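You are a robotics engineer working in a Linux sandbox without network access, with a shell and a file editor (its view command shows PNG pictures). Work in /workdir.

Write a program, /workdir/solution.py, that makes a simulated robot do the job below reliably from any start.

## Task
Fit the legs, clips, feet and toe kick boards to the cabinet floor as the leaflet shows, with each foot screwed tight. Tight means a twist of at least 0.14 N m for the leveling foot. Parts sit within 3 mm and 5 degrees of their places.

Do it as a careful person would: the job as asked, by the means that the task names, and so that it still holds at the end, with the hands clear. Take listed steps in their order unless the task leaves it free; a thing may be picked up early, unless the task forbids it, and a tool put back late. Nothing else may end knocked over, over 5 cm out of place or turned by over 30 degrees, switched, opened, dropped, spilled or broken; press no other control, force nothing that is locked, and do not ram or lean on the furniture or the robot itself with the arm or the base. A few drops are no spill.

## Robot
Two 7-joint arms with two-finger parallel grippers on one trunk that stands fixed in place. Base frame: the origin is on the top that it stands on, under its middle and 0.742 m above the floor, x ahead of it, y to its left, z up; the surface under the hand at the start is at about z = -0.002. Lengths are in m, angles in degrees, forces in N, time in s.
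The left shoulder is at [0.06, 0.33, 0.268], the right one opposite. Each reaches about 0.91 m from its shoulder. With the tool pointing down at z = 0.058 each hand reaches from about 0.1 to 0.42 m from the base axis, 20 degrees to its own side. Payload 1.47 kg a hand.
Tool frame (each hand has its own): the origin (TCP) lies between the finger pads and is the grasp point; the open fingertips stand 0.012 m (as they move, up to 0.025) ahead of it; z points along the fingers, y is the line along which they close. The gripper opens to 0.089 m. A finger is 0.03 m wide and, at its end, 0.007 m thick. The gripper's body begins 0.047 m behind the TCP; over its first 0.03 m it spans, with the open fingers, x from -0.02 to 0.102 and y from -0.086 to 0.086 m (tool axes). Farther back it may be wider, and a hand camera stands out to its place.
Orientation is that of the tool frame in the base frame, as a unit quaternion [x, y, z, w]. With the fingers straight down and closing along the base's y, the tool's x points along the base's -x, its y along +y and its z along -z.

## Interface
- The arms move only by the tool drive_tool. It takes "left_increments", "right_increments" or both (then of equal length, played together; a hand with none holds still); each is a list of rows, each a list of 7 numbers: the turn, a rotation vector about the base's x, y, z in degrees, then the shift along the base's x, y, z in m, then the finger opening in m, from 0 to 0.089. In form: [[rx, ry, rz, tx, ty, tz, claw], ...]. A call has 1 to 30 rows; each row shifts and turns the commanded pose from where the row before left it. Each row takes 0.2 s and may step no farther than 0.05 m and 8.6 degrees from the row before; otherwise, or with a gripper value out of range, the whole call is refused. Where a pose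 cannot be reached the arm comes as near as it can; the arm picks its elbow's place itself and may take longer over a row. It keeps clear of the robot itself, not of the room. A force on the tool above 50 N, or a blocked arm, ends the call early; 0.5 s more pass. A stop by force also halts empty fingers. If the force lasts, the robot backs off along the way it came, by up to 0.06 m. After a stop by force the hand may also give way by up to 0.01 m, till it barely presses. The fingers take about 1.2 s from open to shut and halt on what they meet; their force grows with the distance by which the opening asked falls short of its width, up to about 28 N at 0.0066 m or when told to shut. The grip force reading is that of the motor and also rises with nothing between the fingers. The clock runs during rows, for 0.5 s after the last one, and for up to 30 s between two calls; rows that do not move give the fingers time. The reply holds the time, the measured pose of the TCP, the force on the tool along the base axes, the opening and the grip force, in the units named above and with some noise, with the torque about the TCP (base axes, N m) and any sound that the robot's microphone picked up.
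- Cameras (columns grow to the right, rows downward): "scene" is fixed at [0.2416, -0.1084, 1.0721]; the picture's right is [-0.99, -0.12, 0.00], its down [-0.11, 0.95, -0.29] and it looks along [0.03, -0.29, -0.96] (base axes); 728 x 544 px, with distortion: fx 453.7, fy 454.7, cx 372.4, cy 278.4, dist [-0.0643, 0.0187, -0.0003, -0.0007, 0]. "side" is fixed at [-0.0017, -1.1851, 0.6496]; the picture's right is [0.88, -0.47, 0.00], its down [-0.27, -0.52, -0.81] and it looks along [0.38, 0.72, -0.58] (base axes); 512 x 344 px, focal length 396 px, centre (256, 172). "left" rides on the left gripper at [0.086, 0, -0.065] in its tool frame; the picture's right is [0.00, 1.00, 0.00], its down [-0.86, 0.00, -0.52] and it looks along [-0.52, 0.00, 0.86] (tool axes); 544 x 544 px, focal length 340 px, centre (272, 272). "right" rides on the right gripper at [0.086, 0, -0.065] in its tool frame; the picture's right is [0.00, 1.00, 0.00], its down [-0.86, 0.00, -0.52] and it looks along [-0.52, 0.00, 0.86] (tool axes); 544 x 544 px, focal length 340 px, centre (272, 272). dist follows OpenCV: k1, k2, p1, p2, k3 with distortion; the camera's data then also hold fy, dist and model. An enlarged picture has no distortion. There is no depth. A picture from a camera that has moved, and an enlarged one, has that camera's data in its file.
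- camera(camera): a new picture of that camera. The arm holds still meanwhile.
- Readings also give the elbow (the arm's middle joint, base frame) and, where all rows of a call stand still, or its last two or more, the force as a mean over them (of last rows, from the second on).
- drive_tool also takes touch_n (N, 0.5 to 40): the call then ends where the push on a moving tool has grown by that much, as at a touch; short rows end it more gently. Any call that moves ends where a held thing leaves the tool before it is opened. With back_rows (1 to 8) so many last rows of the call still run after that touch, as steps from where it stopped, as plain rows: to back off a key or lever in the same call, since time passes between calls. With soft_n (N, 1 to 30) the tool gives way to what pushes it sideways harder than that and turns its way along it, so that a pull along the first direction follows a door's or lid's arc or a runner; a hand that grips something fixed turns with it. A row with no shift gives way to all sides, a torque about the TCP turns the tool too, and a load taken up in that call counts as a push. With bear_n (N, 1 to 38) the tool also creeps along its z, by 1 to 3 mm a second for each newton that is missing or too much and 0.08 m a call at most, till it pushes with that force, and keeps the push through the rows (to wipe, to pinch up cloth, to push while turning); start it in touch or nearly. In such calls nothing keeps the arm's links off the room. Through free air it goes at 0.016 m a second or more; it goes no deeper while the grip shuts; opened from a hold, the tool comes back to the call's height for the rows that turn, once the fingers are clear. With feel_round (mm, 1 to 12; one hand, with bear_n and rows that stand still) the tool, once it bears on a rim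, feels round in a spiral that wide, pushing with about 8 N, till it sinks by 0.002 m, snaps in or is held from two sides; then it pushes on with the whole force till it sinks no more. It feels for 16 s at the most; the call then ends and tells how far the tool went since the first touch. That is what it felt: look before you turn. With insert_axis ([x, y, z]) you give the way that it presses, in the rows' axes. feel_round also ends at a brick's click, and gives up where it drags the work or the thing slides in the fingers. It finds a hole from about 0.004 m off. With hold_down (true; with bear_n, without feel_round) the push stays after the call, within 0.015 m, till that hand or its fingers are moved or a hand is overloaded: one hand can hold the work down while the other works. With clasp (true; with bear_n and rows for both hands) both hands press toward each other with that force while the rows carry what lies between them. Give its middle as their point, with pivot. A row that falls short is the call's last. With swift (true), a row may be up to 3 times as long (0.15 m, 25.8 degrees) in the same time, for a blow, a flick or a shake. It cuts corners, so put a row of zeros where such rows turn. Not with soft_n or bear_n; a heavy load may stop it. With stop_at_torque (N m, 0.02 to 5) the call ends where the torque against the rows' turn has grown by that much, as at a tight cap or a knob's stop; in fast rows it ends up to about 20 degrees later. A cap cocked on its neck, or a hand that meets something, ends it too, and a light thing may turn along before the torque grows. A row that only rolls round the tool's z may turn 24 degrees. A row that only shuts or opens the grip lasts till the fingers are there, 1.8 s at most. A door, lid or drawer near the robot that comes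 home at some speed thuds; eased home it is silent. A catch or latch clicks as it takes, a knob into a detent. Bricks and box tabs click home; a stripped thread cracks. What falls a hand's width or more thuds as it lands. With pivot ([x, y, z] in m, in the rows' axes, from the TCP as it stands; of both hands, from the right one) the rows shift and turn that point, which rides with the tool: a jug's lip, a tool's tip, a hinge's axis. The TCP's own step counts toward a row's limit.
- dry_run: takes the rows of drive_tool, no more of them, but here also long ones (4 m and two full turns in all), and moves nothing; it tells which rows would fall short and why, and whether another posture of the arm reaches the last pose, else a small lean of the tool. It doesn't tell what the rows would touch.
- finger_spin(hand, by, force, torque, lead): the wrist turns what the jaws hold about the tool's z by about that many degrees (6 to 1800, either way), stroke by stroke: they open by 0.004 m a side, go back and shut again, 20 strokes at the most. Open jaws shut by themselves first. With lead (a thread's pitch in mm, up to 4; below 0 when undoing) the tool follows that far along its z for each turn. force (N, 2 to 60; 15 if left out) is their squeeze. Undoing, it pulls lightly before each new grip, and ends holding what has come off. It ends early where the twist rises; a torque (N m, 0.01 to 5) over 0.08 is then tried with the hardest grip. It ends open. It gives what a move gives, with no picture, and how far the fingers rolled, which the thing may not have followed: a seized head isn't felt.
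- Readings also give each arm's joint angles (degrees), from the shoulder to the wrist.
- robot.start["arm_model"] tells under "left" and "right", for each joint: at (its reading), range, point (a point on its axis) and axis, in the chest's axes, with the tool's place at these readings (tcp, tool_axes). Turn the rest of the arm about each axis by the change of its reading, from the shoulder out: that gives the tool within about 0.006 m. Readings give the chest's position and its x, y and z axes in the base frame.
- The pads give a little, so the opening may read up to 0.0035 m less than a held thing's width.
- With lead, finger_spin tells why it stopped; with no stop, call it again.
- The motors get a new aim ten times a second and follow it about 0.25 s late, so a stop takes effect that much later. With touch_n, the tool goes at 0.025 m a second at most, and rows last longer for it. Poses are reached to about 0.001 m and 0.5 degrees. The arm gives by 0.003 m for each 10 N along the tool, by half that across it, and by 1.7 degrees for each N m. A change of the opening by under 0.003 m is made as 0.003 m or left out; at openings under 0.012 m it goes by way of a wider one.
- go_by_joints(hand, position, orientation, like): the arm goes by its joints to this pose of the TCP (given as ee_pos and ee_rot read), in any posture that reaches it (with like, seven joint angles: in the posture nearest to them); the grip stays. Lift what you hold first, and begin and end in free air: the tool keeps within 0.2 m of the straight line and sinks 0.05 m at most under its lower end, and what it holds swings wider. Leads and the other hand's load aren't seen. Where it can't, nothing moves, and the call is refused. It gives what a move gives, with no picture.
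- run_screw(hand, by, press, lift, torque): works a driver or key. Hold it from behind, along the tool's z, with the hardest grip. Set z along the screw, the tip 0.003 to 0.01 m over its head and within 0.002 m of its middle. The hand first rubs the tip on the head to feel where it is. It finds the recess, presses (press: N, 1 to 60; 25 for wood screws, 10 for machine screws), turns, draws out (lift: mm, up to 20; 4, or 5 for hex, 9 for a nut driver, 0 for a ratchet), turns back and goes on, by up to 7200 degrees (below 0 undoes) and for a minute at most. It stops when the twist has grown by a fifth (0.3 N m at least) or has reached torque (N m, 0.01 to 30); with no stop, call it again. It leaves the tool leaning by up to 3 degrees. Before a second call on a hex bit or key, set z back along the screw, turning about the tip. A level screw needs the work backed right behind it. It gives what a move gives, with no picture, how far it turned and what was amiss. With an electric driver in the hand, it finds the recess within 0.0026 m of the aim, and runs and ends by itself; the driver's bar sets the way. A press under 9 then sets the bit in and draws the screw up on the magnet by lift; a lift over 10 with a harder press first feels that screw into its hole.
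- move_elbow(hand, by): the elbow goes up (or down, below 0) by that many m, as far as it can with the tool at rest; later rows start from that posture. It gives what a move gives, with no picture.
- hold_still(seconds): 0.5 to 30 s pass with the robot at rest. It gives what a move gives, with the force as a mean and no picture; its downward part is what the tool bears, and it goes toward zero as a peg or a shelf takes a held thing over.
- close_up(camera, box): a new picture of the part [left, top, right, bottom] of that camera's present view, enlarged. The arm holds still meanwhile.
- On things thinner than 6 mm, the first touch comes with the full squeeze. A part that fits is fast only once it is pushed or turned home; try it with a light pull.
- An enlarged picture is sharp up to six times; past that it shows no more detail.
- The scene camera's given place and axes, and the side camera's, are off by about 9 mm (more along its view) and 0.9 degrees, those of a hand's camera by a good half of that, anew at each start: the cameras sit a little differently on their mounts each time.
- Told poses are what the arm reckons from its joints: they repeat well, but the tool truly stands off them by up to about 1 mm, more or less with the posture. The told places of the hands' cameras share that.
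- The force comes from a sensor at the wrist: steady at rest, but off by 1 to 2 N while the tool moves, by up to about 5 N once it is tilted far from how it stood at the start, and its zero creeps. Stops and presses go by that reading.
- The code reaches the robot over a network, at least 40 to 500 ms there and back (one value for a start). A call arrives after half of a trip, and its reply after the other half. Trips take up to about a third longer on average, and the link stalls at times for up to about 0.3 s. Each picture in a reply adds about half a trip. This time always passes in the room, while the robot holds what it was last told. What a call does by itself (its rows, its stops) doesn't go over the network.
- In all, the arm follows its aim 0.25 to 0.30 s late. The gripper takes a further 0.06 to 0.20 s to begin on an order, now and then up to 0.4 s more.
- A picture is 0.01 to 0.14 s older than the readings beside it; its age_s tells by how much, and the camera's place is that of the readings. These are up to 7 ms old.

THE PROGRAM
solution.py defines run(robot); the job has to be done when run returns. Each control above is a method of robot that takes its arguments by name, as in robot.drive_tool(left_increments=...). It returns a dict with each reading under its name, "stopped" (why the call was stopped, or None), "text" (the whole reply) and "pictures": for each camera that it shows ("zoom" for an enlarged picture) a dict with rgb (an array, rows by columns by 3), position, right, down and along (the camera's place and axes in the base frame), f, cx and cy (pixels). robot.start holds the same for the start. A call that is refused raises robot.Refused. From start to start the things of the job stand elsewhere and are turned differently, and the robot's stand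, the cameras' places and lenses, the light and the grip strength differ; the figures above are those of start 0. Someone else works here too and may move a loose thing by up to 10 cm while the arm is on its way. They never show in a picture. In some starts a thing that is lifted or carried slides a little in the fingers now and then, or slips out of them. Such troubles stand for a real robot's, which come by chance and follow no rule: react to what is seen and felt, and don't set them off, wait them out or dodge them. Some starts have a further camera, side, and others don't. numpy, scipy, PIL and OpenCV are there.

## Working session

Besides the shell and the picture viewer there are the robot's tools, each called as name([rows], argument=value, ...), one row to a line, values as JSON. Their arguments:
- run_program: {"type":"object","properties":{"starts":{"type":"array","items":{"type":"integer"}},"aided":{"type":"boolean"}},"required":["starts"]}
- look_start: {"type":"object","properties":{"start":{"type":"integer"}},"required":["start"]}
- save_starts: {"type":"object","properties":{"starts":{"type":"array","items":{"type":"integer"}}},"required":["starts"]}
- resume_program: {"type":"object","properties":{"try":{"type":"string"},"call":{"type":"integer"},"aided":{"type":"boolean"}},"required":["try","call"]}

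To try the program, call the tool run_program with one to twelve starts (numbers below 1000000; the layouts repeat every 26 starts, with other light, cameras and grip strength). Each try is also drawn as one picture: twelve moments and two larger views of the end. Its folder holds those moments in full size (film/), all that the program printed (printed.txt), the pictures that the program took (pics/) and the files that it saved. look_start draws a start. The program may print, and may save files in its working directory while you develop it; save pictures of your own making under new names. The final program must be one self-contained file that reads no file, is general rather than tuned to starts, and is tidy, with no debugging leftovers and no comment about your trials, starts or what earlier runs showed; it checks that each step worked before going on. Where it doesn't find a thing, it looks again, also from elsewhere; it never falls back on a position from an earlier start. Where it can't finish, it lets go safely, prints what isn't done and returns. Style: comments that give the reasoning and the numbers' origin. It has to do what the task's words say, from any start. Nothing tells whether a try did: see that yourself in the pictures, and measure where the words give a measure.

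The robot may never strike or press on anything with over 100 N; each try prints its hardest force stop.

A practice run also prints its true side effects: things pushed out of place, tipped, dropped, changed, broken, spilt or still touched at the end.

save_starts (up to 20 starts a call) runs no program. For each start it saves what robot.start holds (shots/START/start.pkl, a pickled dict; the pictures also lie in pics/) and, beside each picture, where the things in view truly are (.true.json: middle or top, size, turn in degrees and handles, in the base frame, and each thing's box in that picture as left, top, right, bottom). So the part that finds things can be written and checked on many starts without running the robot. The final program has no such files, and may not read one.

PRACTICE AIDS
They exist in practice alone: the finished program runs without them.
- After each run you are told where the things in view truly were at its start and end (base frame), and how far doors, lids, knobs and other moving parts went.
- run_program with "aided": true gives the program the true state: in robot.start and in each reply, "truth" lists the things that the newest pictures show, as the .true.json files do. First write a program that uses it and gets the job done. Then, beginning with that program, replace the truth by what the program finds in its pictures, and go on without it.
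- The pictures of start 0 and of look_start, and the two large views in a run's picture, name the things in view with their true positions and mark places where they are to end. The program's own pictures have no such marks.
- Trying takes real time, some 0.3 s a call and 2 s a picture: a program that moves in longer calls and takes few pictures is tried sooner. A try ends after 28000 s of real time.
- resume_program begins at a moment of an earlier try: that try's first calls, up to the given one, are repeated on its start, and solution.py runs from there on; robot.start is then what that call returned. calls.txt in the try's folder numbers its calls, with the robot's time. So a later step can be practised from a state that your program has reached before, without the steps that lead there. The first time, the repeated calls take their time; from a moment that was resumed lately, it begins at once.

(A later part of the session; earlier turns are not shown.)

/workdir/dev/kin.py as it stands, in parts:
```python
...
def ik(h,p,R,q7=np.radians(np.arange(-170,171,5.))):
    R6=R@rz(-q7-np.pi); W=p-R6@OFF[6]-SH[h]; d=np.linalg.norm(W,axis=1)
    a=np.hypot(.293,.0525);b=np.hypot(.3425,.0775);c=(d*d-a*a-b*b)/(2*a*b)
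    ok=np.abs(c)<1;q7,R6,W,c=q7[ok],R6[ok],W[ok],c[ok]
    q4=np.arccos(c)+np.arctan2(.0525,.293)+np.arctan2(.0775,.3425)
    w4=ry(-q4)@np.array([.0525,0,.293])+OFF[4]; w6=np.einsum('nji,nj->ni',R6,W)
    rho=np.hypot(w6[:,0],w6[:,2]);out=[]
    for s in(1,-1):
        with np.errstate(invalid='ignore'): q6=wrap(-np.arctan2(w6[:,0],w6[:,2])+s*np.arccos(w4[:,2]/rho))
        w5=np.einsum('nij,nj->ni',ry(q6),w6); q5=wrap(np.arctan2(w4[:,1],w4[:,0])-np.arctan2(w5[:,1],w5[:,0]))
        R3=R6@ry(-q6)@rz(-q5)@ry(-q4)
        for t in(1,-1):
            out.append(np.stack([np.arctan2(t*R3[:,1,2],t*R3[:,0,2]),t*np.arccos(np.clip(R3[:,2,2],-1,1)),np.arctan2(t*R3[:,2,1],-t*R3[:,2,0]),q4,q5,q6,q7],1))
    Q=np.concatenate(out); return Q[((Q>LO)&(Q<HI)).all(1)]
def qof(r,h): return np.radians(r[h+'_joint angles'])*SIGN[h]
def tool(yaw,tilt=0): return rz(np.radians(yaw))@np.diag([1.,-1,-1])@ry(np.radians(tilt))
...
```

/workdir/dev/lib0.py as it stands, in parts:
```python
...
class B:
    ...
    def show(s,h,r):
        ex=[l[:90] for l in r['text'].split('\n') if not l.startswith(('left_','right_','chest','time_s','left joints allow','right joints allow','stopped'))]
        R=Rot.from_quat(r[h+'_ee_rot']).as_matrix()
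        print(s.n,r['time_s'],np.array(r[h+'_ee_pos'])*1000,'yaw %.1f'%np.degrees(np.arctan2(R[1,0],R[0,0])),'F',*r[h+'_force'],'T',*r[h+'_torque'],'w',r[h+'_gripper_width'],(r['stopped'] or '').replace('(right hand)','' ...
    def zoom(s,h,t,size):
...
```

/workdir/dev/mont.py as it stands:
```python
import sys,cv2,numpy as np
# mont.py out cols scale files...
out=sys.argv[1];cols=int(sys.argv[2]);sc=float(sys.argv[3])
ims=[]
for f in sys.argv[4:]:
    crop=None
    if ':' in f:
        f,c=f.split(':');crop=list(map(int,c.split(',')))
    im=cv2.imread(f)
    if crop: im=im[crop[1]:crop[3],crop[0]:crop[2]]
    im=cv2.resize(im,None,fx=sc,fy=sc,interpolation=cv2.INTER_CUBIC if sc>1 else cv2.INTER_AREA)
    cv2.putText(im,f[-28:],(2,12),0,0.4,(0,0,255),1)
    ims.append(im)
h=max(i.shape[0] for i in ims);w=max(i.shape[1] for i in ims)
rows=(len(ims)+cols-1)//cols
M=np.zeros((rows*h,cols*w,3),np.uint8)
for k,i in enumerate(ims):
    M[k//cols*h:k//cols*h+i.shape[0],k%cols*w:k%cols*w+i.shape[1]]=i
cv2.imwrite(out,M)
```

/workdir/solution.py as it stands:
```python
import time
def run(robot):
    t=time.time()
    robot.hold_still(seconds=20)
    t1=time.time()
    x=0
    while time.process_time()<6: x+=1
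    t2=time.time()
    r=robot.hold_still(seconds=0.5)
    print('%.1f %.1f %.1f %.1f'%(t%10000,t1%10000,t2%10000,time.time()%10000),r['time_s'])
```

View /workdir/v/a.jpg

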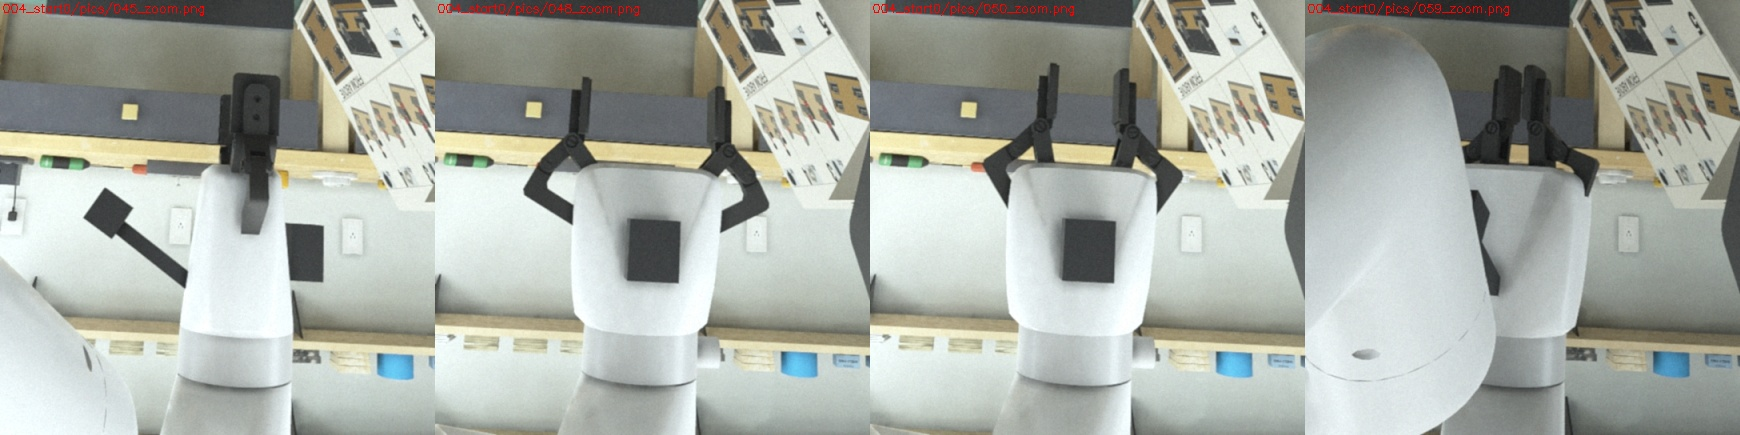

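```bash
mkdir -p /workdir/src && cd /workdir
cat > src/00_head.py <<'EOF'
"""Fits legs, clips, feet and toe kick boards to the cabinet floor.

Lengths are in mm and angles in degrees; only the calls to the robot are in metres.
A pose is a 4 x 4 matrix.
"""
import itertools
from collections import namedtuple

import cv2
import numpy as np
from numpy.linalg import inv, norm
from scipy.sparse.csgraph import dijkstra
from scipy.spatial.transform import Rotation


class Setback(Exception):
    """A step did not work; the message says what was seen or felt."""
EOF
cat > src/10_geometry.py <<'EOF'
# ---------------------------------------------------------------- geometry

def shift(x=0.0, y=0.0, z=0.0):
    pose = np.eye(4)
    pose[:3, 3] = x, y, z
    return pose


def turn(axis, degrees):
    """A turn about 'x', 'y' or 'z'; an array of angles gives a stack of poses."""
    angle = np.radians(degrees)
    i, j = {'x': (1, 2), 'y': (2, 0), 'z': (0, 1)}[axis]
    pose = np.zeros(np.shape(angle) + (4, 4)) + np.eye(4)
    pose[..., i, i] = pose[..., j, j] = np.cos(angle)
    pose[..., j, i] = np.sin(angle)
    pose[..., i, j] = -np.sin(angle)
    return pose


def apply(pose, points):
    return points @ np.swapaxes(pose[..., :3, :3], -1, -2) + pose[..., None, :3, 3]


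def moved(pose, step):
    """The pose after a step: a shift, then a rotation vector about its origin, in base axes."""
    after = pose.copy()
    after[:3, 3] += step[:3]
    after[:3, :3] = Rotation.from_rotvec(step[3:], degrees=True).as_matrix() @ pose[:3, :3]
    return after


def step_to(start, end):
    """The step that `moved` needs to get from one pose to another."""
    rotation = Rotation.from_matrix(end[:3, :3] @ start[:3, :3].T)
    return np.concatenate([end[:3, 3] - start[:3, 3], rotation.as_rotvec(degrees=True)])


def apart(a, b):
    return norm(a[:3, 3] - b[:3, 3])


def heading(pose):
    return np.degrees(np.arctan2(pose[1, 0], pose[0, 0]))


def unit(vectors):
    return vectors / (norm(vectors, axis=-1, keepdims=True) + 1e-9)


class Block(namedtuple('Block', 'pose half round')):
    """A box with these half sizes or, if round, the cylinder along z that fills it."""

    def at(self, pose):
        return Block(pose @ self.pose, self.half, self.round)

    def local(self, points):
        return (points - self.pose[:3, 3]) @ self.pose[:3, :3]

    def distance(self, points):
        """Signed distance of the points from the surface."""
        local = self.local(points)
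        out = np.abs(local) - self.half
        if self.round:
            out[..., 1] = norm(local[..., :2], axis=-1) - self.half[0]
            out = out[..., 1:]
        return norm(np.maximum(out, 0), axis=-1) + np.minimum(out.max(-1), 0)

    def hides(self, points, eye, swell):
        """Which points the block, grown by `swell`, hides from the eye."""
        start = self.local(points)
        ray = self.local(eye) - start + 1e-9
        half = np.maximum(self.half + swell, 0.01)
        enter = (-np.sign(ray) * half - start) / ray
        leave = (np.sign(ray) * half - start) / ray
        if self.round:
            square = (ray[:, :2] ** 2).sum(1)
            nearest = -(start * ray)[:, :2].sum(1) / square
            inside = nearest ** 2 - ((start[:, :2] ** 2).sum(1) - half[0] ** 2) / square
            chord = np.sqrt(np.maximum(inside, 0))
            enter[:, 0], leave[:, 0] = nearest - chord, nearest + chord
        return np.maximum(enter.max(1), 0) < np.minimum(leave.min(1), 1)


def box(length, width, low, high, x=0.0, y=0.0):
    return Block(shift(x, y, (low + high) / 2), np.array([length, width, high - low]) / 2, False)


def cylinder(diameter, low, high, x=0.0, y=0.0):
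    return box(diameter, diameter, low, high, x, y)._replace(round=True)


FAR = 60.0  # A clearance above this makes no difference to any choice.


def clearance(centres, radii, blocks):
    """For each set of balls (sets x balls x 3), its least distance from the blocks, up to FAR."""
    least = np.full(centres.shape[:2], FAR)
    low = centres.min(0) - radii[:, None] - FAR
    high = centres.max(0) + radii[:, None] + FAR
    for block in blocks:
        middle, span = block.pose[:3, 3], np.abs(block.pose[:3, :3]) @ block.half
        near = ((low < middle + span) & (high > middle - span)).all(1)
        if near.any():
            gaps = block.distance(centres[:, near]) - radii[near]
            least[:, near] = np.minimum(least[:, near], gaps)
    return least.min(1)
EOF
cat > src/20_arm.py <<'EOF'
# ---------------------------------------------------------------- the robot's build

# From each joint to the next, the last to the TCP; the joints turn about z and y by turns.
# These and the ranges (less a few degrees) are those of robot.start["arm_model"].
LINKS = np.array([[0, 0, 0], [0, 0, 0], [0, 0, 293], [52.5, 0, 0], [-77.5, 0, 342.5],
                  [0, 0, 0], [-76, 0, 247]])
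LOWEST = np.array([-172, -112, -172, 0, -172, -92, -172])
HIGHEST = np.array([172, 114, 172, 179, 172, 174, 172])
WIDEST = 89.0


def rod(start, end, radius):
    """Balls (x, y, z, radius) that fill a rod with round ends."""
    count = int(norm(np.subtract(end, start)) / radius + 1.99)
    return np.c_[np.linspace(start, end, count), np.full(count, radius)]


# The shell round each joint's frame, sized from pictures of the arms.
SHELLS = [np.vstack(rods) for rods in (
    [rod((0, 0, -230), (0, 0, 0), 51)],
    [rod((0, 35, 0), (0, 70, 0), 48), rod((0, 70, 37), (0, 70, 110), 48),
     rod((0, 35, 140), (0, 0, 160), 48)],
    [rod((0, 0, -95), (0, 0, -55), 46), rod((26, 0, -27), (52, 0, 0), 46)],
    [rod((0, -70, 0), (-77, -68, 60), 45), rod((-77, -33, 75), (-77, 0, 90), 44),
     rod((-77, 0, 125), (-77, 0, 190), 44)],
    [rod((0, -35, -140), (0, -70, -110), 32), rod((0, -72, -85), (0, -75, -30), 32),
     rod((0, -60, 0), (0, 20, 0), 43)],
    [rod((-38, 0, 0), (-76, 0, -10), 41), rod((-76, 0, 20), (-76, 0, 110), 41)])]


def fingertip(opening):
    """How far the fingertips stand ahead of the TCP: they swing on 54.7 mm links."""
    return np.sqrt(54.7 ** 2 - (opening / 2 - 9.5) ** 2) - 30


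def hand_balls(opening):
    """The gripper as balls in the tool frame, sized from the task's text and from pictures."""
    half, tip = opening / 2, fingertip(opening)
    swing = np.arcsin((half - 9.5) / 54.7) + np.radians(22)
    knuckle = np.array([0, np.sin(swing), np.cos(swing)])
    finger = [rod((-11.5, half + 3.5, tip - 3.5), (11.5, half + 3.5, tip - 3.5), 4)]
    finger += [rod((-9, half + 6.5, tip - back), (9, half + 6.5, tip - back), 7)
               for back in (14, 24, 34)]
    finger += [rod((-6, half + 11, tip - 48), (6, half + 11, tip - 48), 9),
               rod((0, half + 21, tip - 58), (0, 35, -94) + 50 * knuckle, 10),
               rod((0, 35, -94) + 38 * knuckle, (0, 35, -94) + 26 * knuckle, 10)]
    body = [rod((x, -38, -62), (x, 38, -62), 16) for x in (-9, 9)]
    body += [rod((0, -24, -85), (0, 24, -85), 30), rod((0, -20, -120), (0, 20, -120), 32),
             rod((-36, 0, -92), (-36, 0, -106), 22), rod((0, -44, -162), (0, 44, -162), 14),
             rod((39, 0, -121), (78, 0, -93), 9), [[95, 0, -81, 24]]]
    return np.vstack([np.vstack(finger), np.vstack(finger) * [1, -1, 1, 1], *body])


def ball_gap(a, a_radii, b, b_radii):
    """The least gap between two sets of balls, for each of several postures."""
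    squares = ((a ** 2).sum(2)[:, :, None] + (b ** 2).sum(2)[:, None]
               - 2 * a @ b.transpose(0, 2, 1))
    return (np.sqrt(np.abs(squares)) - a_radii[:, None] - b_radii).min((1, 2))


class Arm:
    """One arm: its kinematics, and what it was last told."""

    def __init__(self, name, side):
        self.name, self.side = name, side
        self.shoulder = np.array([60, 330 * side, 268.0])
        # Both arms are built alike, but the left one reads its roll joints the other way round.
        self.signs = np.array([-side, 1, -side, 1, -side, 1, -side])
        self.aim = None
        self.opening = WIDEST
        self.held = None
        self.hold = None  # The held thing's pose in the tool frame.

    def read(self, reply):
        def reading(key):
            return np.array(reply[f'{self.name}_{key}'], float)
        self.tool = shift(*1000 * reading('ee_pos'))
        self.tool[:3, :3] = Rotation.from_quat(reading('ee_rot')).as_matrix()
        self.joints = reading('joint angles') * self.signs
        self.force, self.torque = reading('force'), reading('torque')
        self.width = 1000 * float(reading('gripper_width'))

    def frames(self, postures):
        """Postures x 7 poses, one for each joint; the last is the tool's."""
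        postures = np.atleast_2d(postures) + [0, 0, 0, 0, 0, 0, 180]
        chain = [shift(*self.shoulder)]
        for j, link in enumerate(LINKS):
            chain.append(chain[-1] @ shift(*link) @ turn('zy'[j % 2], postures[:, j]))
        return np.stack(chain[1:], 1)

    def shells(self, frames, joints=range(6)):
        """Centres and radii of the balls round these joints."""
        centres = [apply(frames[:, j], SHELLS[j][:, :3]) for j in joints]
        return np.concatenate(centres, 1), np.concatenate([SHELLS[j][:, 3] for j in joints])

    def postures(self, tool):
        """All postures that reach a pose. With the last joint set, the rest is closed form."""
        q7 = np.arange(-168, 169, 4.0)
        wrist = tool @ turn('z', -q7 - 180) @ shift(*-LINKS[6])
        reach = wrist[:, :3, 3] - self.shoulder
        upper, lower = LINKS[2] + LINKS[3], LINKS[4]
        with np.errstate(invalid='ignore'):
            bend = np.arccos(((reach ** 2).sum(1) - upper @ upper - lower @ lower)
                             / (2 * norm(upper) * norm(lower)))
            q4 = np.degrees(bend + np.arccos(unit(upper) @ unit(lower)))
            # The line from shoulder to wrist is known in the forearm's frame and in the wrist's;
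            # joints 5 and 6 have to turn the one into the other.
            a = turn('y', -q4)[:, :3, :3] @ upper + lower
            b = np.einsum('nji,nj->ni', wrist[:, :3, :3], reach)
            spread = np.arccos(a[:, 2] / np.hypot(b[:, 0], b[:, 2]))
        found = []
        for flip, over in itertools.product((1, -1), repeat=2):
            q6 = np.degrees(flip * spread - np.arctan2(b[:, 0], b[:, 2]))
            c = np.einsum('nij,nj->ni', turn('y', q6)[:, :3, :3], b)
            q5 = np.degrees(np.arctan2(a[:, 1], a[:, 0]) - np.arctan2(c[:, 1], c[:, 0]))
            rest = wrist @ turn('y', -q6) @ turn('z', -q5) @ turn('y', -q4)
            first = np.degrees([np.arctan2(over * rest[:, 1, 2], over * rest[:, 0, 2]),
                                over * np.arccos(np.clip(rest[:, 2, 2], -1, 1)),
                                np.arctan2(over * rest[:, 2, 1], -over * rest[:, 2, 0])])
            found.append(np.stack([*first, q4, q5, q6, q7], 1))
        found = (np.vstack(found) + 180) % 360 - 180
        return found[((found > LOWEST) & (found < HIGHEST)).all(1)]

    def follow(self, posture, end):
        """The postures on a straight tool move, which drive_tool makes with the least joint
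        motion; None where the arm would lose its way (stretched out, or a joint at its stop)."""
        frames = self.frames(posture)[0]
        start = frames[6]
        step = step_to(start, end)
        count = int(max(norm(step[:3]) / 15, norm(step[3:]) / 10)) + 1
        path = [posture]
        for share in [*np.arange(1, count + 1) / count, 1]:
            axes = np.array([frames[j, :3, 2 - j % 2] for j in range(7)])
            levers = (frames[6, :3, 3] - frames[:, :3, 3]) / 1000
            jacobian = np.c_[np.degrees(0) + np.cross(axes, levers), axes].T
            miss = step_to(frames[6], moved(start, share * step))
            change = np.linalg.pinv(jacobian) @ np.r_[np.degrees(miss[:3] / 1000), miss[3:]]
            path.append(path[-1] + change)
            if np.abs(change).max() > 20 or (np.clip(path[-1], LOWEST, HIGHEST) != path[-1]).any():
                return None
            frames = self.frames(path[-1])[0]
        return np.array(path)
EOF
sed -i 's/np.degrees(0) + np.cross/np.cross/' src/20_arm.py
cat > src/50_motion.py <<'EOF'
# ---------------------------------------------------------------- moving

# What stands on the table at the robot's own place, sized from pictures: the camera pole with
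# its foot and bracket, and each arm's flange and cable plug.
FIXTURES = [cylinder(104, -20, 48, -5), box(185, 56, -20, 104, -30),
            cylinder(46, 0, 1000).at(shift(-8, 0, 100) @ turn('y', -11.7))]
FIXTURES += [block for y in (-330, 330)
             for block in (cylinder(128, -20, 25, 60, y), box(70, 70, -20, 110, -5, y))]

# The least clearances. The tool reaches a pose to 1 mm and things are located to about 1 mm; the
# elbow gets only to within some degrees of the posture asked; and the robot refuses to bring a
# hand, which it takes as wide open, any nearer to its own links.
HAND_ROOM, ARM_ROOM, SELF_ROOM = 2.5, 15.0, 12.0
TRAVEL_ROOM = 22.0  # Extra on long moves, which cut corners.


class Mover:
    """Moves the arms clear of the blocks that `obstacles` gives; the robot itself doesn't."""

    def __init__(self, robot, obstacles):
        self.robot, self.obstacles = robot, obstacles
        self.arms = [Arm('right', -1), Arm('left', 1)]
        self.random = np.random.default_rng(0)
        for arm in self.arms:
            arm.read(robot.start)
            arm.aim = arm.tool

    def other(self, arm):
        return self.arms[arm is self.arms[0]]

    def call(self, control, **arguments):
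        reply = getattr(self.robot, control)(**arguments)
        if 'left_ee_pos' in reply:
            for arm in self.arms:
                arm.read(reply)
        return reply

    def drive(self, arm, *ends, pace=30.0, swing=8.0, rest=0, **options):
        """Straight tool moves through these poses, `pace` mm or `swing` degrees a row at most.
        Returns why the call was stopped, or None."""
        rows = []
        for end in ends:
            step = step_to(arm.aim, end)
            count = int(max(norm(step[:3]) / pace, norm(step[3:]) / swing) - 1e-6) + 1
            rows += [[*step[3:] / count, *step[:3] / count / 1000]] * count
            arm.aim = end
        rows = [[*map(float, row), arm.opening / 1000] for row in rows + [[0] * 6] * rest]
        for first in range(0, len(rows), 30):
            options[f'{arm.name}_increments'] = rows[first:first + 30]
            stopped = self.call('drive_tool', **options)['stopped']
            if stopped:
                arm.aim = arm.tool
                return stopped
        return None

    def room(self, arm, postures, balls, blocks):
        """For each posture, the clearance to spare with these balls in the hand."""
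        frames = arm.frames(postures)
        tools = frames[:, 6]
        open_hand = hand_balls(WIDEST)
        hand = apply(tools, open_hand[:, :3]), open_hand[:, 3]
        other = self.other(arm)
        there = other.frames(other.joints)
        other_hand = apply(there[:, 6], open_hand[::3, :3]), open_hand[::3, 3]
        links = arm.shells(frames, range(1, 6))
        own = np.min([ball_gap(*hand, *arm.shells(frames, range(5))),
                      ball_gap(*arm.shells(frames, (4, 5)), *arm.shells(frames, (0, 1))),
                      ball_gap(*hand, *other.shells(there)),
                      ball_gap(*links, *other.shells(there)) - ARM_ROOM,
                      ball_gap(*links, *other_hand) - FAR], 0)
        return np.min([own - SELF_ROOM, clearance(*links, blocks) - ARM_ROOM,
                       clearance(apply(tools, balls[:, :3]), balls[:, 3], blocks) - HAND_ROOM], 0)

    def reach(self, arm, poses, balls, blocks):
        """The best joint path for straight moves through these poses and the clearance that it
        has to spare, or None."""
        postures = arm.postures(poses[0])
        # With joints 3 and 5 near zero the elbow is up and the wrist far from its stops.
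        strain = (np.abs(postures) @ [0.05, 0, 0.3, 0, 0.1, 0, 0]
                  + np.maximum(np.abs(postures[:, 6]) - 150, 0))
        order = np.argsort(strain)[:60]
        if not len(order):
            return None
        room = self.room(arm, postures[order], balls, blocks)
        for i in np.argsort(strain[order] - 2 * np.minimum(room, TRAVEL_ROOM))[:12:3]:
            if room[i] < 0:
                continue
            path = postures[order[i]][None]
            for pose in poses[1:]:
                more = arm.follow(path[-1], pose)
                if more is None:
                    break
                path = np.vstack([path, more])
            else:
                spare = self.room(arm, path, balls, blocks).min()
                if spare >= 0:
                    return path, spare
        return None

    def route(self, arm, goal, balls, blocks):
        """The postures to pass on the way to `goal`: the shortest clear chain through random
        ones round both ends, most of them with the hand higher up."""
        start = arm.joints
        nodes = start + self.random.choice([0, 0.5, 1], (240, 1)) * (goal - start)
        nodes += (self.random.normal([0, -15, 0, -25, 0, 35, 0], [20, 20, 10, 25, 20, 25, 40],
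                                     nodes.shape) * self.random.uniform(0.2, 1.2, (240, 1)))
        nodes = np.clip(nodes, LOWEST + 10, HIGHEST - 10)
        downward = arm.frames(nodes)[:, 6, 2, 2] < -0.5
        ends = self.room(arm, [start, goal], balls, blocks)

        def clear(a, b):
            way = np.linspace(a, b, int(np.abs(b - a).max() / 3) + 2)
            # A tight end is left gradually: a quarter mm more for each degree away from it.
            needed = [spare - 3 + np.abs(way - end).max(1) / 4
                      for end, spare in zip((start, goal), ends)]
            return (self.room(arm, way, balls, blocks)
                    >= np.minimum(np.min(needed, 0), TRAVEL_ROOM)).all()

        if clear(start, goal):
            return [goal]
        roomy = self.room(arm, nodes, balls, blocks) > min(TRAVEL_ROOM, ends.min() + 10)
        nodes = np.vstack([start, goal, nodes[downward & roomy]])
        # A stop on the way takes as long as 40 degrees of travel.
        costs = np.abs(nodes[:, None] - nodes).max(2) + 40
        checked = set()
        while len(checked) < 400:
            before = dijkstra(costs, indices=1, return_predecessors=True)[1]
            chain = [0]
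            while chain[-1] > 1 or len(chain) == 1:
                chain.append(before[chain[-1]])
            if chain[-1] < 0:
                break
            for a, b in zip(chain, chain[1:]):
                if (a, b) not in checked:
                    checked.add((a, b))
                    if not clear(nodes[a], nodes[b]):
                        costs[a, b] = costs[b, a] = np.inf
                        break
            else:
                return list(nodes[chain[1:]])
        raise Setback(f'the {arm.name} arm has no clear way')

    def travel(self, arm, goal):
        """Goes by the joints to a posture, with whatever the hand holds."""
        balls = hand_balls(arm.width)
        if arm.held:
            balls = np.vstack([balls, arm.held.kind.balls(arm.hold)])
        stops = self.route(arm, goal, balls, self.obstacles(arm.held))
        while stops:
            tools = arm.frames(np.linspace(arm.joints, stops[0], 9))[:, 6]
            way = tools[:, :3, 3]
            # go_by_joints takes another way if the tool strays 200 mm or sags 50 mm on this one.
            strays = norm(np.cross(way - way[0], unit(way[-1] - way[0])), axis=1).max()
            if strays > 150 or way[:, 2].min() < way[[0, -1], 2].min() - 35:
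                stops.insert(0, (arm.joints + stops[0]) / 2)
                continue
            try:
                stopped = self.call(
                    'go_by_joints', hand=arm.name, position=(way[-1] / 1000).tolist(),
                    orientation=Rotation.from_matrix(tools[-1, :3, :3]).as_quat().tolist(),
                    like=(stops.pop(0) * arm.signs).tolist())['stopped']
            except self.robot.Refused as refusal:
                raise Setback(f'a move was refused: {refusal}') from None
            arm.aim = arm.tool if stopped else tools[-1]
            if stopped:
                raise Setback(stopped)
EOF
cat > dev/build.py <<'EOF'
import glob,sys
src='\n\n'.join(open(f).read() for f in sorted(glob.glob('/workdir/src/*.py')))
open('/workdir/dev/sol.py','w').write(src)
if len(sys.argv)>1:
    for h in sys.argv[1:]:
        if h!='final': src+='\n\n'+open(f'/workdir/dev/{h}.py').read()
    open('/workdir/solution.py','w').write(src)
print(src.count('\n'),'lines')
EOF
cat > dev/h_survey.py <<'EOF'
import pickle,time
UNSEEN=[box(1200,2400,-50,110,400),box(600,2400,-50,275,730)]
MOUNT=shift(86,0,-65)@turn('y',-31.2)@turn('z',90)
def down(yaw,tilt=0): return turn('z',yaw)@turn('x',180)@turn('y',tilt)
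def from_camera(x,y,z,yaw,tilt):
    T=down(yaw,tilt); T[:3,3]=np.array([x,y,z])-T[:3,:3]@MOUNT[:3,3]; return T
SURVEY={'right':[(110,-700,430,-90,20),(330,-790,450,-150,20),(320,-610,420,170,20),(540,-640,520,-100,20),(520,-380,520,-20,20),(320,-440,420,0,15),(320,-280,420,70,20),(320,-120,420,150,20),(170,-90,430,90,15)],
        'left':[(300,500,450,20,20),(500,270,520,90,20),(330,200,420,0,15),(170,90,430,-90,15),(320,40,420,-170,20),(480,-40,520,-90,20),(290,-200,430,-10,20)]}
def park(arm): return np.array([95*arm.side,-20,0,115,0,85,0.])
def run(robot):
    m=Mover(robot,lambda held=None:FIXTURES+UNSEEN); out=[]
    for arm in m.arms:
        if arm.tool[2,3]<345 and arm.tool[0,3]>250: m.drive(arm,shift(z=350-arm.tool[2,3])@arm.tool)
    for arm in m.arms[::-1]:
        m.travel(m.other(arm),park(m.other(arm)))
        for s in SURVEY[arm.name][::-1 if arm.side>0 else 1]:
            r=m.reach(arm,[from_camera(*s)],hand_balls(89),m.obstacles())
            if r is None: print('no',s); continue
            m.travel(arm,r[0][-1])
            rep=m.call('camera',camera=arm.name); p=rep['pictures'][arm.name]
            out.append(dict(arm=arm.name,pic=p,joints={a.name:a.joints for a in m.arms},tool={a.name:a.tool for a in m.arms},width={a.name:a.width for a in m.arms},truth=rep.get('truth'),err=arm.joints-r[0][-1],aim=arm.aim))
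    pickle.dump((out,robot.start.get('truth')),open('survey.pkl','wb'))
EOF
python3 dev/build.py h_survey && cat > /tmp/b.py <<'EOF'
import sys,pickle,time; sys.path.insert(0,'/workdir')
from solution import *
np.set_printoptions(precision=0,suppress=True,linewidth=170)
class Fake:
    class Refused(Exception): pass
    def __init__(s,n): s.start=pickle.load(open(f'/workdir/shots/{n}/start.pkl','rb')); s.r=dict(s.start); s.t=0
    def go_by_joints(s,hand,position,orientation,like):
        s.t+=.75+np.abs(np.array(like)-s.r[hand+'_joint angles']).max()/50
        s.r.update({hand+'_ee_pos':position,hand+'_ee_rot':orientation,hand+'_joint angles':like,'stopped':None})
        if V: print(hand,np.array(position)*1000,np.array(like))
        return s.r
    def drive_tool(s,**k):
        h=list(k)[0].split('_')[0]; a=Arm(h,1 if h=='left' else -1); a.read(s.r); d=np.sum(k[h+'_increments'],0)
        T=moved(a.tool,np.r_[d[3:6]*1000,d[:3]]); q=a.follow(a.joints,T)[-1]
        return s.go_by_joints(h,T[:3,3]/1000,Rotation.from_matrix(T[:3,:3]).as_quat(),q*a.signs)
    def camera(s,camera): return dict(s.r,pictures={camera:None})
import os; os.chdir('/tmp')
for n in [0,2,8,9,11,14,16,18,20]:
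    V=n==0; f=Fake(n); t=time.time()
    try: run(f)
    except Setback as e: print(e)
    print(n,f.t,time.time()-t)
EOF
python3 /tmp/b.py
```

```text
461 lines
left [454. -87. 350.] [  40.   21.   10.   69.   -4.   90. -131.]
right [  27. -702.  362.] [-95. -20.   0. 115.   0.  85.   0.]
left [ 232. -190.  340.] [ 58.   7.  23.  94. -23.  74.  76.]
left [480.  19. 430.] [-23.   3.  55.  86.  14.  82. -60.]
left [378.  50. 330.] [ -30.    2.   65.   99.   12.   95. -136.]
left [170. 156. 345.] [ 45. -65.  -0. 146.  10.  89. -44.]
left [264. 200. 335.] [ 38. -59.   2. 146.  -8.  81.  40.]
left [500. 211. 430.] [ 26.   5.  -1.  78. -19. 105. 112.]
left [245. 480. 360.] [-48. -64.  -0. 146.   9.  80. -28.]
left [ 27. 702. 362.] [-95. -20.  -0. 115.  -0.  85.  -0.]
right [ 110. -641.  340.] [-80. -49.   1. 144.  -3.  65.  12.]
right [ 381. -761.  360.] [-38.  16.  -8.  76. -17.  93. 104.]
right [ 378. -620.  330.] [-27.   6. -11.  92.  -8. 100. 152.]
right [ 550. -582.  430.] [-20.  15.   2.  68. -20.  94.  80.]
right [ 465. -360.  430.] [ -2. -27.   1. 116.  -6.  72.  20.]
right [ 254. -440.  335.] [-40. -63.   0. 147.  10.  84. -40.]
right [ 300. -335.  330.] [-21. -51.  -0. 142.  20.  89. -92.]
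right [ 371. -149.  330.] [  16.  -13.    3.  114.   16.   93. -132.]
right [ 170. -156.  345.] [ 45. -65.  -0. 146.  10.  89. -44.]
0 44.22979059216588 0.22035884857177734
2 46.23039188517901 0.20903396606445312
8 43.151494185853636 0.17741060256958008
9 47.806464837967745 0.18514490127563477
11 46.925042932970356 0.17498421669006348
14 46.53052838663417 0.18082070350646973
16 47.31226917736054 0.17888164520263672
18 46.54105881506131 0.18387627601623535
20 46.928013247125996 0.17521190643310547
```

run_program(starts=[0,2,13,16], aided=true)

```text
start 0: the program ran to its end; ended at 47 s after 35 calls; force stops 0; side effects: none; picture: runs/010_start0/film.png
truly, at the start (base frame, m): cabinet floor middle [0.32, -0.337, 0.018], turned -90.0 degrees; cabinet leg middle [0.086, -0.201, 0.041], turned 29.0 degrees; toe kick clip middle [0.363, -0.825, 0.005], turned -104.0 degrees; cabinet leg middle [0.314, -0.07, 0.041], turned -90.0 degrees; toe kick clip middle [0.144, -0.527, 0.005], turned 143.0 degrees; cabinet leg middle [0.297, 0.017, 0.041], turned 16.0 degrees; toe kick clip middle [0.259, -0.791, 0.005], turned -30.0 degrees; cabinet leg middle [0.156, -0.091, 0.041], turned 37.0 degrees; toe kick clip middle [0.454, -0.785, 0.005], turned -35.0 degrees; toe kick board middle [0.328, -0.154, 0.048], turned -176.0 degrees; toe kick board middle [0.339, -0.53, 0.048], turned 3.0 degrees; leveling foot middle [0.197, -0.609, 0.02], turned -153.0 degrees; leveling foot middle [0.105, -0.663, 0.016], turned 11.0 degrees; leveling foot middle [0.233, -0.709, 0.016], turned -85.0 degrees; leveling foot middle [0.366, -0.72, 0.016], turned -25.0 degrees; leaflet middle [0.588, -0.132, 0.131], turned 91.0 degrees
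truly, at the end (base frame, m): cabinet floor middle [0.32, -0.337, 0.018], turned -90.0 degrees; cabinet leg middle [0.086, -0.201, 0.041], turned 29.0 degrees; toe kick clip middle [0.363, -0.825, 0.005], turned -104.0 degrees; cabinet leg middle [0.314, -0.07, 0.041], turned -90.0 degrees; toe kick clip middle [0.144, -0.527, 0.005], turned 143.0 degrees; cabinet leg middle [0.297, 0.017, 0.041], turned 16.0 degrees; toe kick clip middle [0.259, -0.791, 0.005], turned -30.0 degrees; cabinet leg middle [0.156, -0.091, 0.041], turned 37.0 degrees; toe kick clip middle [0.454, -0.785, 0.005], turned -35.0 degrees; toe kick board middle [0.328, -0.154, 0.048], turned -176.0 degrees; toe kick board middle [0.339, -0.53, 0.048], turned 3.0 degrees; leveling foot middle [0.197, -0.609, 0.02], turned -153.0 degrees; leveling foot middle [0.105, -0.663, 0.016], turned 11.0 degrees; leveling foot middle [0.233, -0.709, 0.016], turned -85.0 degrees; leveling foot middle [0.366, -0.72, 0.016], turned -25.0 degrees; board stand middle [0.327, -0.147, 0.007], turned 4.0 degrees

start 2: the program ran to its end; ended at 60 s after 36 calls; force stops 0; side effects: none; picture: runs/010_start2/film.png
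truly, at the start (base frame, m): cabinet floor middle [0.369, -0.144, 0.017], turned -88.0 degrees; toe kick clip middle [0.357, -0.544, 0.005], turned -15.0 degrees; cabinet leg middle [0.087, 0.058, 0.04], turned 39.0 degrees; toe kick clip middle [0.195, -0.342, 0.005], turned 5.0 degrees; cabinet leg middle [0.351, 0.222, 0.04], turned -164.0 degrees; toe kick clip middle [0.449, -0.585, 0.005], turned 111.0 degrees; cabinet leg middle [0.438, 0.213, 0.04], turned 113.0 degrees; toe kick clip middle [0.5, -0.494, 0.005], turned 11.0 degrees; toe kick board middle [0.333, 0.09, 0.048], turned 170.0 degrees; toe kick board middle [0.371, -0.312, 0.048], turned 5.0 degrees; leveling foot middle [0.214, -0.55, 0.015], turned -36.0 degrees; leveling foot middle [0.187, -0.109, 0.015], turned -137.0 degrees; leveling foot middle [0.412, -0.367, 0.02], turned 5.0 degrees; leveling foot middle [0.494, -0.41, 0.02], turned -84.0 degrees; leaflet middle [0.625, -0.356, 0.131], turned -85.0 degrees; foot holder middle [0.386, -0.421, 0.011], turned -84.0 degrees
truly, at the end (base frame, m): cabinet floor middle [0.369, -0.144, 0.017], turned -88.0 degrees; cabinet leg middle [0.155, 0.224, 0.04], turned -50.0 degrees; toe kick clip middle [0.357, -0.544, 0.005], turned -15.0 degrees; cabinet leg middle [0.087, 0.058, 0.04], turned 39.0 degrees; toe kick clip middle [0.195, -0.342, 0.005], turned 5.0 degrees; cabinet leg middle [0.351, 0.222, 0.04], turned -164.0 degrees; toe kick clip middle [0.449, -0.585, 0.005], turned 111.0 degrees; cabinet leg middle [0.438, 0.213, 0.04], turned 113.0 degrees; toe kick clip middle [0.5, -0.494, 0.005], turned 11.0 degrees; toe kick board middle [0.333, 0.09, 0.048], turned 170.0 degrees; toe kick board middle [0.371, -0.312, 0.048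], turned 5.0 degrees; leveling foot middle [0.214, -0.55, 0.015], turned -36.0 degrees; leveling foot middle [0.187, -0.109, 0.015], turned -137.0 degrees; leveling foot middle [0.412, -0.367, 0.02], turned 5.0 degrees; leveling foot middle [0.494, -0.41, 0.02], turned -84.0 degrees; board stand middle [0.371, -0.319, 0.006], turned 5.0 degrees

start 13: the program ran to its end; ended at 48 s after 35 calls; force stops 0; side effects: none; picture: runs/010_start13/film.png
truly, at the start (base frame, m): cabinet floor middle [0.359, -0.171, 0.015], turned -84.0 degrees; cabinet leg middle [0.298, 0.096, 0.038], turned -12.0 degrees; toe kick clip middle [0.225, -0.676, 0.002], turned -22.0 degrees; cabinet leg middle [0.433, 0.06, 0.038], turned 44.0 degrees; toe kick clip middle [0.1, -0.568, 0.002], turned 86.0 degrees; cabinet leg middle [0.308, 0.157, 0.038], turned -43.0 degrees; toe kick clip middle [0.398, -0.569, 0.002], turned -87.0 degrees; cabinet leg middle [0.411, 0.119, 0.038], turned -126.0 degrees; toe kick clip middle [0.492, -0.585, 0.002], turned 15.0 degrees; toe kick board middle [0.093, 0.142, 0.04], turned -180.0 degrees; toe kick board middle [0.304, -0.388, 0.045], turned 8.0 degrees; leveling foot middle [0.493, -0.665, 0.013], turned -104.0 degrees; leveling foot middle [0.263, -0.45, 0.017], turned -169.0 degrees; leveling foot middle [0.291, -0.6, 0.013], turned 16.0 degrees; leveling foot middle [0.172, -0.499, 0.01], turned -5.0 degrees; board stand middle [0.326, -0.004, 0.004], turned 7.0 degrees
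truly, at the end (base frame, m): cabinet floor middle [0.359, -0.171, 0.015], turned -84.0 degrees; cabinet leg middle [0.298, 0.096, 0.038], turned -12.0 degrees; toe kick clip middle [0.225, -0.676, 0.002], turned -22.0 degrees; cabinet leg middle [0.433, 0.06, 0.038], turned 44.0 degrees; toe kick clip middle [0.1, -0.568, 0.002], turned 86.0 degrees; cabinet leg middle [0.308, 0.157, 0.038], turned -43.0 degrees; toe kick clip middle [0.398, -0.569, 0.002], turned -87.0 degrees; cabinet leg middle [0.411, 0.119, 0.038], turned -126.0 degrees; toe kick clip middle [0.492, -0.585, 0.002], turned 15.0 degrees; toe kick board middle [0.093, 0.142, 0.04], turned -180.0 degrees; toe kick board middle [0.304, -0.388, 0.045], turned 8.0 degrees; leveling foot middle [0.493, -0.665, 0.013], turned -104.0 degrees; leveling foot middle [0.263, -0.45, 0.017], turned -169.0 degrees; leveling foot middle [0.291, -0.6, 0.013], turned 16.0 degrees; leveling foot middle [0.172, -0.499, 0.01], turned -5.0 degrees; board stand middle [0.326, -0.004, 0.004], turned 7.0 degrees

start 16: the program ran to its end; ended at 58 s after 36 calls; force stops 0; side effects: none; picture: runs/010_start16/film.png
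truly, at the start (base frame, m): cabinet floor middle [0.298, -0.001, 0.01], turned -93.0 degrees; cabinet leg middle [0.27, 0.265, 0.033], turned -164.0 degrees; toe kick clip middle [0.093, -0.423, -0.002], turned -84.0 degrees; cabinet leg middle [0.279, 0.41, 0.033], turned 17.0 degrees; toe kick clip middle [0.24, -0.346, -0.002], turned 91.0 degrees; cabinet leg middle [0.126, 0.25, 0.033], turned 102.0 degrees; toe kick clip middle [0.231, -0.44, -0.002], turned 159.0 degrees; cabinet leg middle [0.373, 0.295, 0.033], turned 25.0 degrees; toe kick clip middle [0.351, -0.373, -0.002], turned 34.0 degrees; toe kick board middle [0.331, 0.184, 0.041], turned -178.0 degrees; toe kick board middle [0.094, 0.044, 0.036], turned -93.0 degrees; leveling foot middle [0.081, -0.227, 0.008], turned 115.0 degrees; leveling foot middle [0.388, -0.458, 0.008], turned -8.0 degrees; leveling foot middle [0.33, -0.283, 0.013], turned -96.0 degrees; leveling foot middle [0.402, -0.29, 0.013], turned -96.0 degrees; leaflet middle [0.579, 0.199, 0.124], turned 86.0 degrees
truly, at the end (base frame, m): cabinet floor middle [0.298, -0.001, 0.01], turned -93.0 degrees; cabinet leg middle [0.27, 0.265, 0.033], turned -164.0 degrees; toe kick clip middle [0.093, -0.423, -0.002], turned -84.0 degrees; cabinet leg middle [0.279, 0.41, 0.033], turned 17.0 degrees; toe kick clip middle [0.24, -0.346, -0.002], turned 91.0 degrees; cabinet leg middle [0.126, 0.25, 0.033], turned 102.0 degrees; toe kick clip middle [0.231, -0.44, -0.002], turned 159.0 degrees; cabinet leg middle [0.373, 0.295, 0.033], turned 25.0 degrees; toe kick clip middle [0.351, -0.373, -0.002], turned 34.0 degrees; toe kick board middle [0.331, 0.184, 0.041], turned -178.0 degrees; toe kick board middle [0.094, 0.044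, 0.036], turned -93.0 degrees; leveling foot middle [0.081, -0.227, 0.008], turned 115.0 degrees; leveling foot middle [0.388, -0.458, 0.008], turned -8.0 degrees; leveling foot middle [0.33, -0.283, 0.013], turned -96.0 degrees; leveling foot middle [0.402, -0.29, 0.013], turned -96.0 degrees; board stand middle [0.301, -0.183, -0.001], turned -4.0 degrees
```

```bash
cd /workdir && python3 dev/mont.py v/a.jpg 6 0.6 $(ls runs/010_start13/pics/*.png | grep -v /000_); cat > /tmp/b.py <<'EOF'
import sys,pickle,time; sys.path.insert(0,'/workdir')
from solution import *
np.set_printoptions(precision=1,suppress=True,linewidth=170)
for n in (13,2):
  V,_=pickle.load(open(f'runs/010_start{n}/survey.pkl','rb'))
  for v in V: print(v['arm'],v['err'],step_to(v['aim'],v['tool'][v['arm']]),[(t['name'],t['centre'],t['yaw']) for t in v['truth'] if t['name'].split()[-1] not in('floor','leg','clip','foot','board')])
EOF
python3 /tmp/b.py; head -12 runs/010_start2/calls.txt | cut -c1-200
```

```text
left [-5.4 -0.4  5.8  0.2 -0.9 -0.5  0.8] [-0.1  0.  -0.3  0.1 -0.  -0.2] [('board stand', [0.326, -0.004, 0.004], 7.0)]
left [-11.2  -0.6  11.9  -0.1  -1.    0.3   0.6] [-0.1  0.3 -0.   0.   0.1  0.1] [('leaflet', [0.575, 0.026, 0.128], 97.0)]
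left [-20.1  -0.6  20.5  -0.1  -0.6   0.2   0.7] [-0.4 -0.5 -0.1 -0.  -0.  -0.3] [('leaflet', [0.575, 0.026, 0.128], 97.0)]
left [ 0.2 -0.3 -0.2  0.2 -0.1 -0.2  0.1] [-0.1 -0.3 -0.2 -0.1 -0.3  0. ] [('short brass trim', [0.287, 0.324, 0.003], -83.0)]
left [ 0.8 -0.  -0.3 -0.  -0.7 -0.1  0.7] [-0.2  0.   0.  -0.3  0.2 -0. ] [('short brass trim', [0.287, 0.324, 0.003], -83.0)]
left [ 0.2  0.3 -0.2 -0.2  0.1  0.2 -0.1] [ 0.4  0.2 -0.1  0.2  0.1  0.2] [('leaflet', [0.575, 0.026, 0.128], 97.0)]
left [-2.2  0.1  1.   0.   1.4 -0.2 -1.5] [ 0.1  0.2 -0.  -0.1  0.1 -0. ] [('short black tile', [0.271, 0.451, 0.0], -80.0)]
right [-1.1 -0.1  0.7  0.2  0.7 -0.2 -0.8] [-0.1  0.   0.1 -0.2  0.   0.2] [('foot holder', [0.326, -0.496, 0.008], -83.0)]
right [ 0.7 -0.  -0.8  0.2  0.1 -0.1  0. ] [ 0.2  0.  -0.6 -0.   0.1  0. ] [('foot holder', [0.326, -0.496, 0.008], -83.0)]
right [-1.9 -0.   2.  -0.  -0.2  0.1 -0.1] [0.  0.2 0.1 0.2 0.1 0.3] [('foot holder', [0.326, -0.496, 0.008], -83.0)]
right [-0.6  0.3  0.6 -0.4 -0.   0.2 -0.1] [ 0.5 -0.2 -0.3  0.2  0.   0.1] [('leaflet', [0.628, -0.455, 0.128], -83.0)]
right [-0.1 -0.2  0.2  0.3 -0.2 -0.2  0.3] [-0.6  0.5 -0.2 -0.2 -0.2 -0.2] [('leaflet', [0.628, -0.455, 0.128], -83.0)]
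right [ 1.5 -0.2 -0.7  0.3 -0.9 -0.4  1. ] [ 0.2  0.1 -0.6 -0.2  0.1  0.1] [('board stand', [0.305, -0.395, 0.004], 8.0)]
right [ 1.5 -0.3 -1.   0.2 -0.6 -0.4  0.6] [-0.4  0.1  0.2  0.  -0.2  0.1] [('board stand', [0.305, -0.395, 0.004], 8.0)]
right [ 0.3  0.2 -0.  -0.2 -0.1  0.2  0.3] [-0.2  0.6 -0.  -0.2  0.2  0. ] [('board stand', [0.326, -0.004, 0.004], 7.0)]
right [-0.1 -0.2  0.1  0.1  0.1 -0.1 -0.2] [-0.1  0.2  0.3  0.1 -0.2  0.1] [('board stand', [0.326, -0.004, 0.004], 7.0)]
left [-5.7 -0.1  5.9 -0.1 -0.6 -0.1  0.5] [-0.5 -0.3 -0.6  0.3 -0.1 -0.1] [('board stand', [0.371, -0.319, 0.006], 5.0), ('foot holder', [0.386, -0.421, 0.011], -84.0)]
left [-14.5  -0.8  15.5   0.1  -1.6   0.2   1. ] [ 0.4  0.2  0.1 -0.2  0.2 -0. ] [('leaflet', [0.584, 0.102, 0.131], 95.0)]
left [-23.4  -0.7  23.9  -0.   -0.5   0.2   0.8] [ 0.   0.2 -0.6  0.1 -0.1 -0.2] [('board stand', [0.334, 0.098, 0.006], -10.0)]
left [ 0.1 -0.1 -0.   0.1 -0.2 -0.1  0. ] [-0.1 -0.2 -0.3 -0.1  0.2 -0. ] [('board stand', [0.334, 0.098, 0.006], -10.0)]
left [ 0.8  0.1 -0.5 -0.  -0.5 -0.   0.6] [-0.1 -0.1  0.   0.1  0.1 -0.1] [('board stand', [0.334, 0.098, 0.006], -10.0)]
left [ 0.3 -0.  -0.3  0.2  0.2 -0.1 -0.1] [ 0.1  0.3 -0.   0.1 -0.1  0.1] [('leaflet', [0.584, 0.102, 0.131], 95.0)]
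left [-2.   0.   1.1  0.1  1.2 -0.3 -1.3] [-0.1  0.3 -0.4 -0.2 -0.1 -0. ] [('short brass trim', [0.298, 0.462, 0.006], -85.0)]
right [-0.9 -0.1  0.7  0.2  0.4 -0.3 -0.5] [ 0.2  0.  -0.  -0.3  0.3  0. ] [('short brown tile', [0.176, 0.524, 0.003], -88.0)]
right [ 1.3  0.3 -1.7 -0.2  0.6  0.1 -0.6] [ 0.6  0.3  0.1  0.2 -0.   0.2] [('short brown tile', [0.176, 0.524, 0.003], -88.0)]
right [-1.  -0.   1.2 -0.  -0.2  0.1  0.2] [ 0.1  0.5 -0.1 -0.   0.1 -0. ] [('foot holder', [0.386, -0.421, 0.011], -84.0)]
right [ 0.  -0.2 -0.2  0.4  0.1 -0.4 -0.2] [ 0.1 -0.1 -0.4 -0.  -0.2  0.2] [('leaflet', [0.625, -0.356, 0.131], -85.0)]
right [ 0.3 -0.1 -0.2  0.1 -0.1 -0.   0.1] [-0.6  0.5 -0.5  0.   0.   0. ] [('leaflet', [0.625, -0.356, 0.131], -85.0)]
right [ 1.6 -0.2 -0.9  0.3 -0.8 -0.4  1.2] [-0.3  0.2 -0.3  0.1 -0.2 -0.1] [('foot holder', [0.386, -0.421, 0.011], -84.0)]
right [ 1.2  0.  -0.7  0.  -0.5 -0.1  0.5] [-0.1  0.3  0.2  0.1  0.1  0.2] [('board stand', [0.371, -0.319, 0.006], 5.0)]
right [ 0.1  0.  -0.2  0.   0.2  0.1  0.1] [-0.3 -0.1  0.3  0.1  0.1 -0.1] [('board stand', [0.371, -0.319, 0.006], 5.0)]
right [-0.1  0.   0.  -0.1  0.   0.1  0. ] [-0.3 -0.3  0.6 -0.1  0.1 -0.1] [('board stand', [0.371, -0.319, 0.006], 5.0)]
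1 1.1 s drive_tool
2 2.3 s drive_tool
3 6.2 s go_by_joints
4 11.3 s go_by_joints
5 11.6 s camera
6 15.4 s go_by_joints
7 15.8 s camera
8 18.4 s go_by_joints
9 18.7 s camera
10 21.6 s go_by_joints
11 21.9 s camera
12 24.7 s go_by_joints
```

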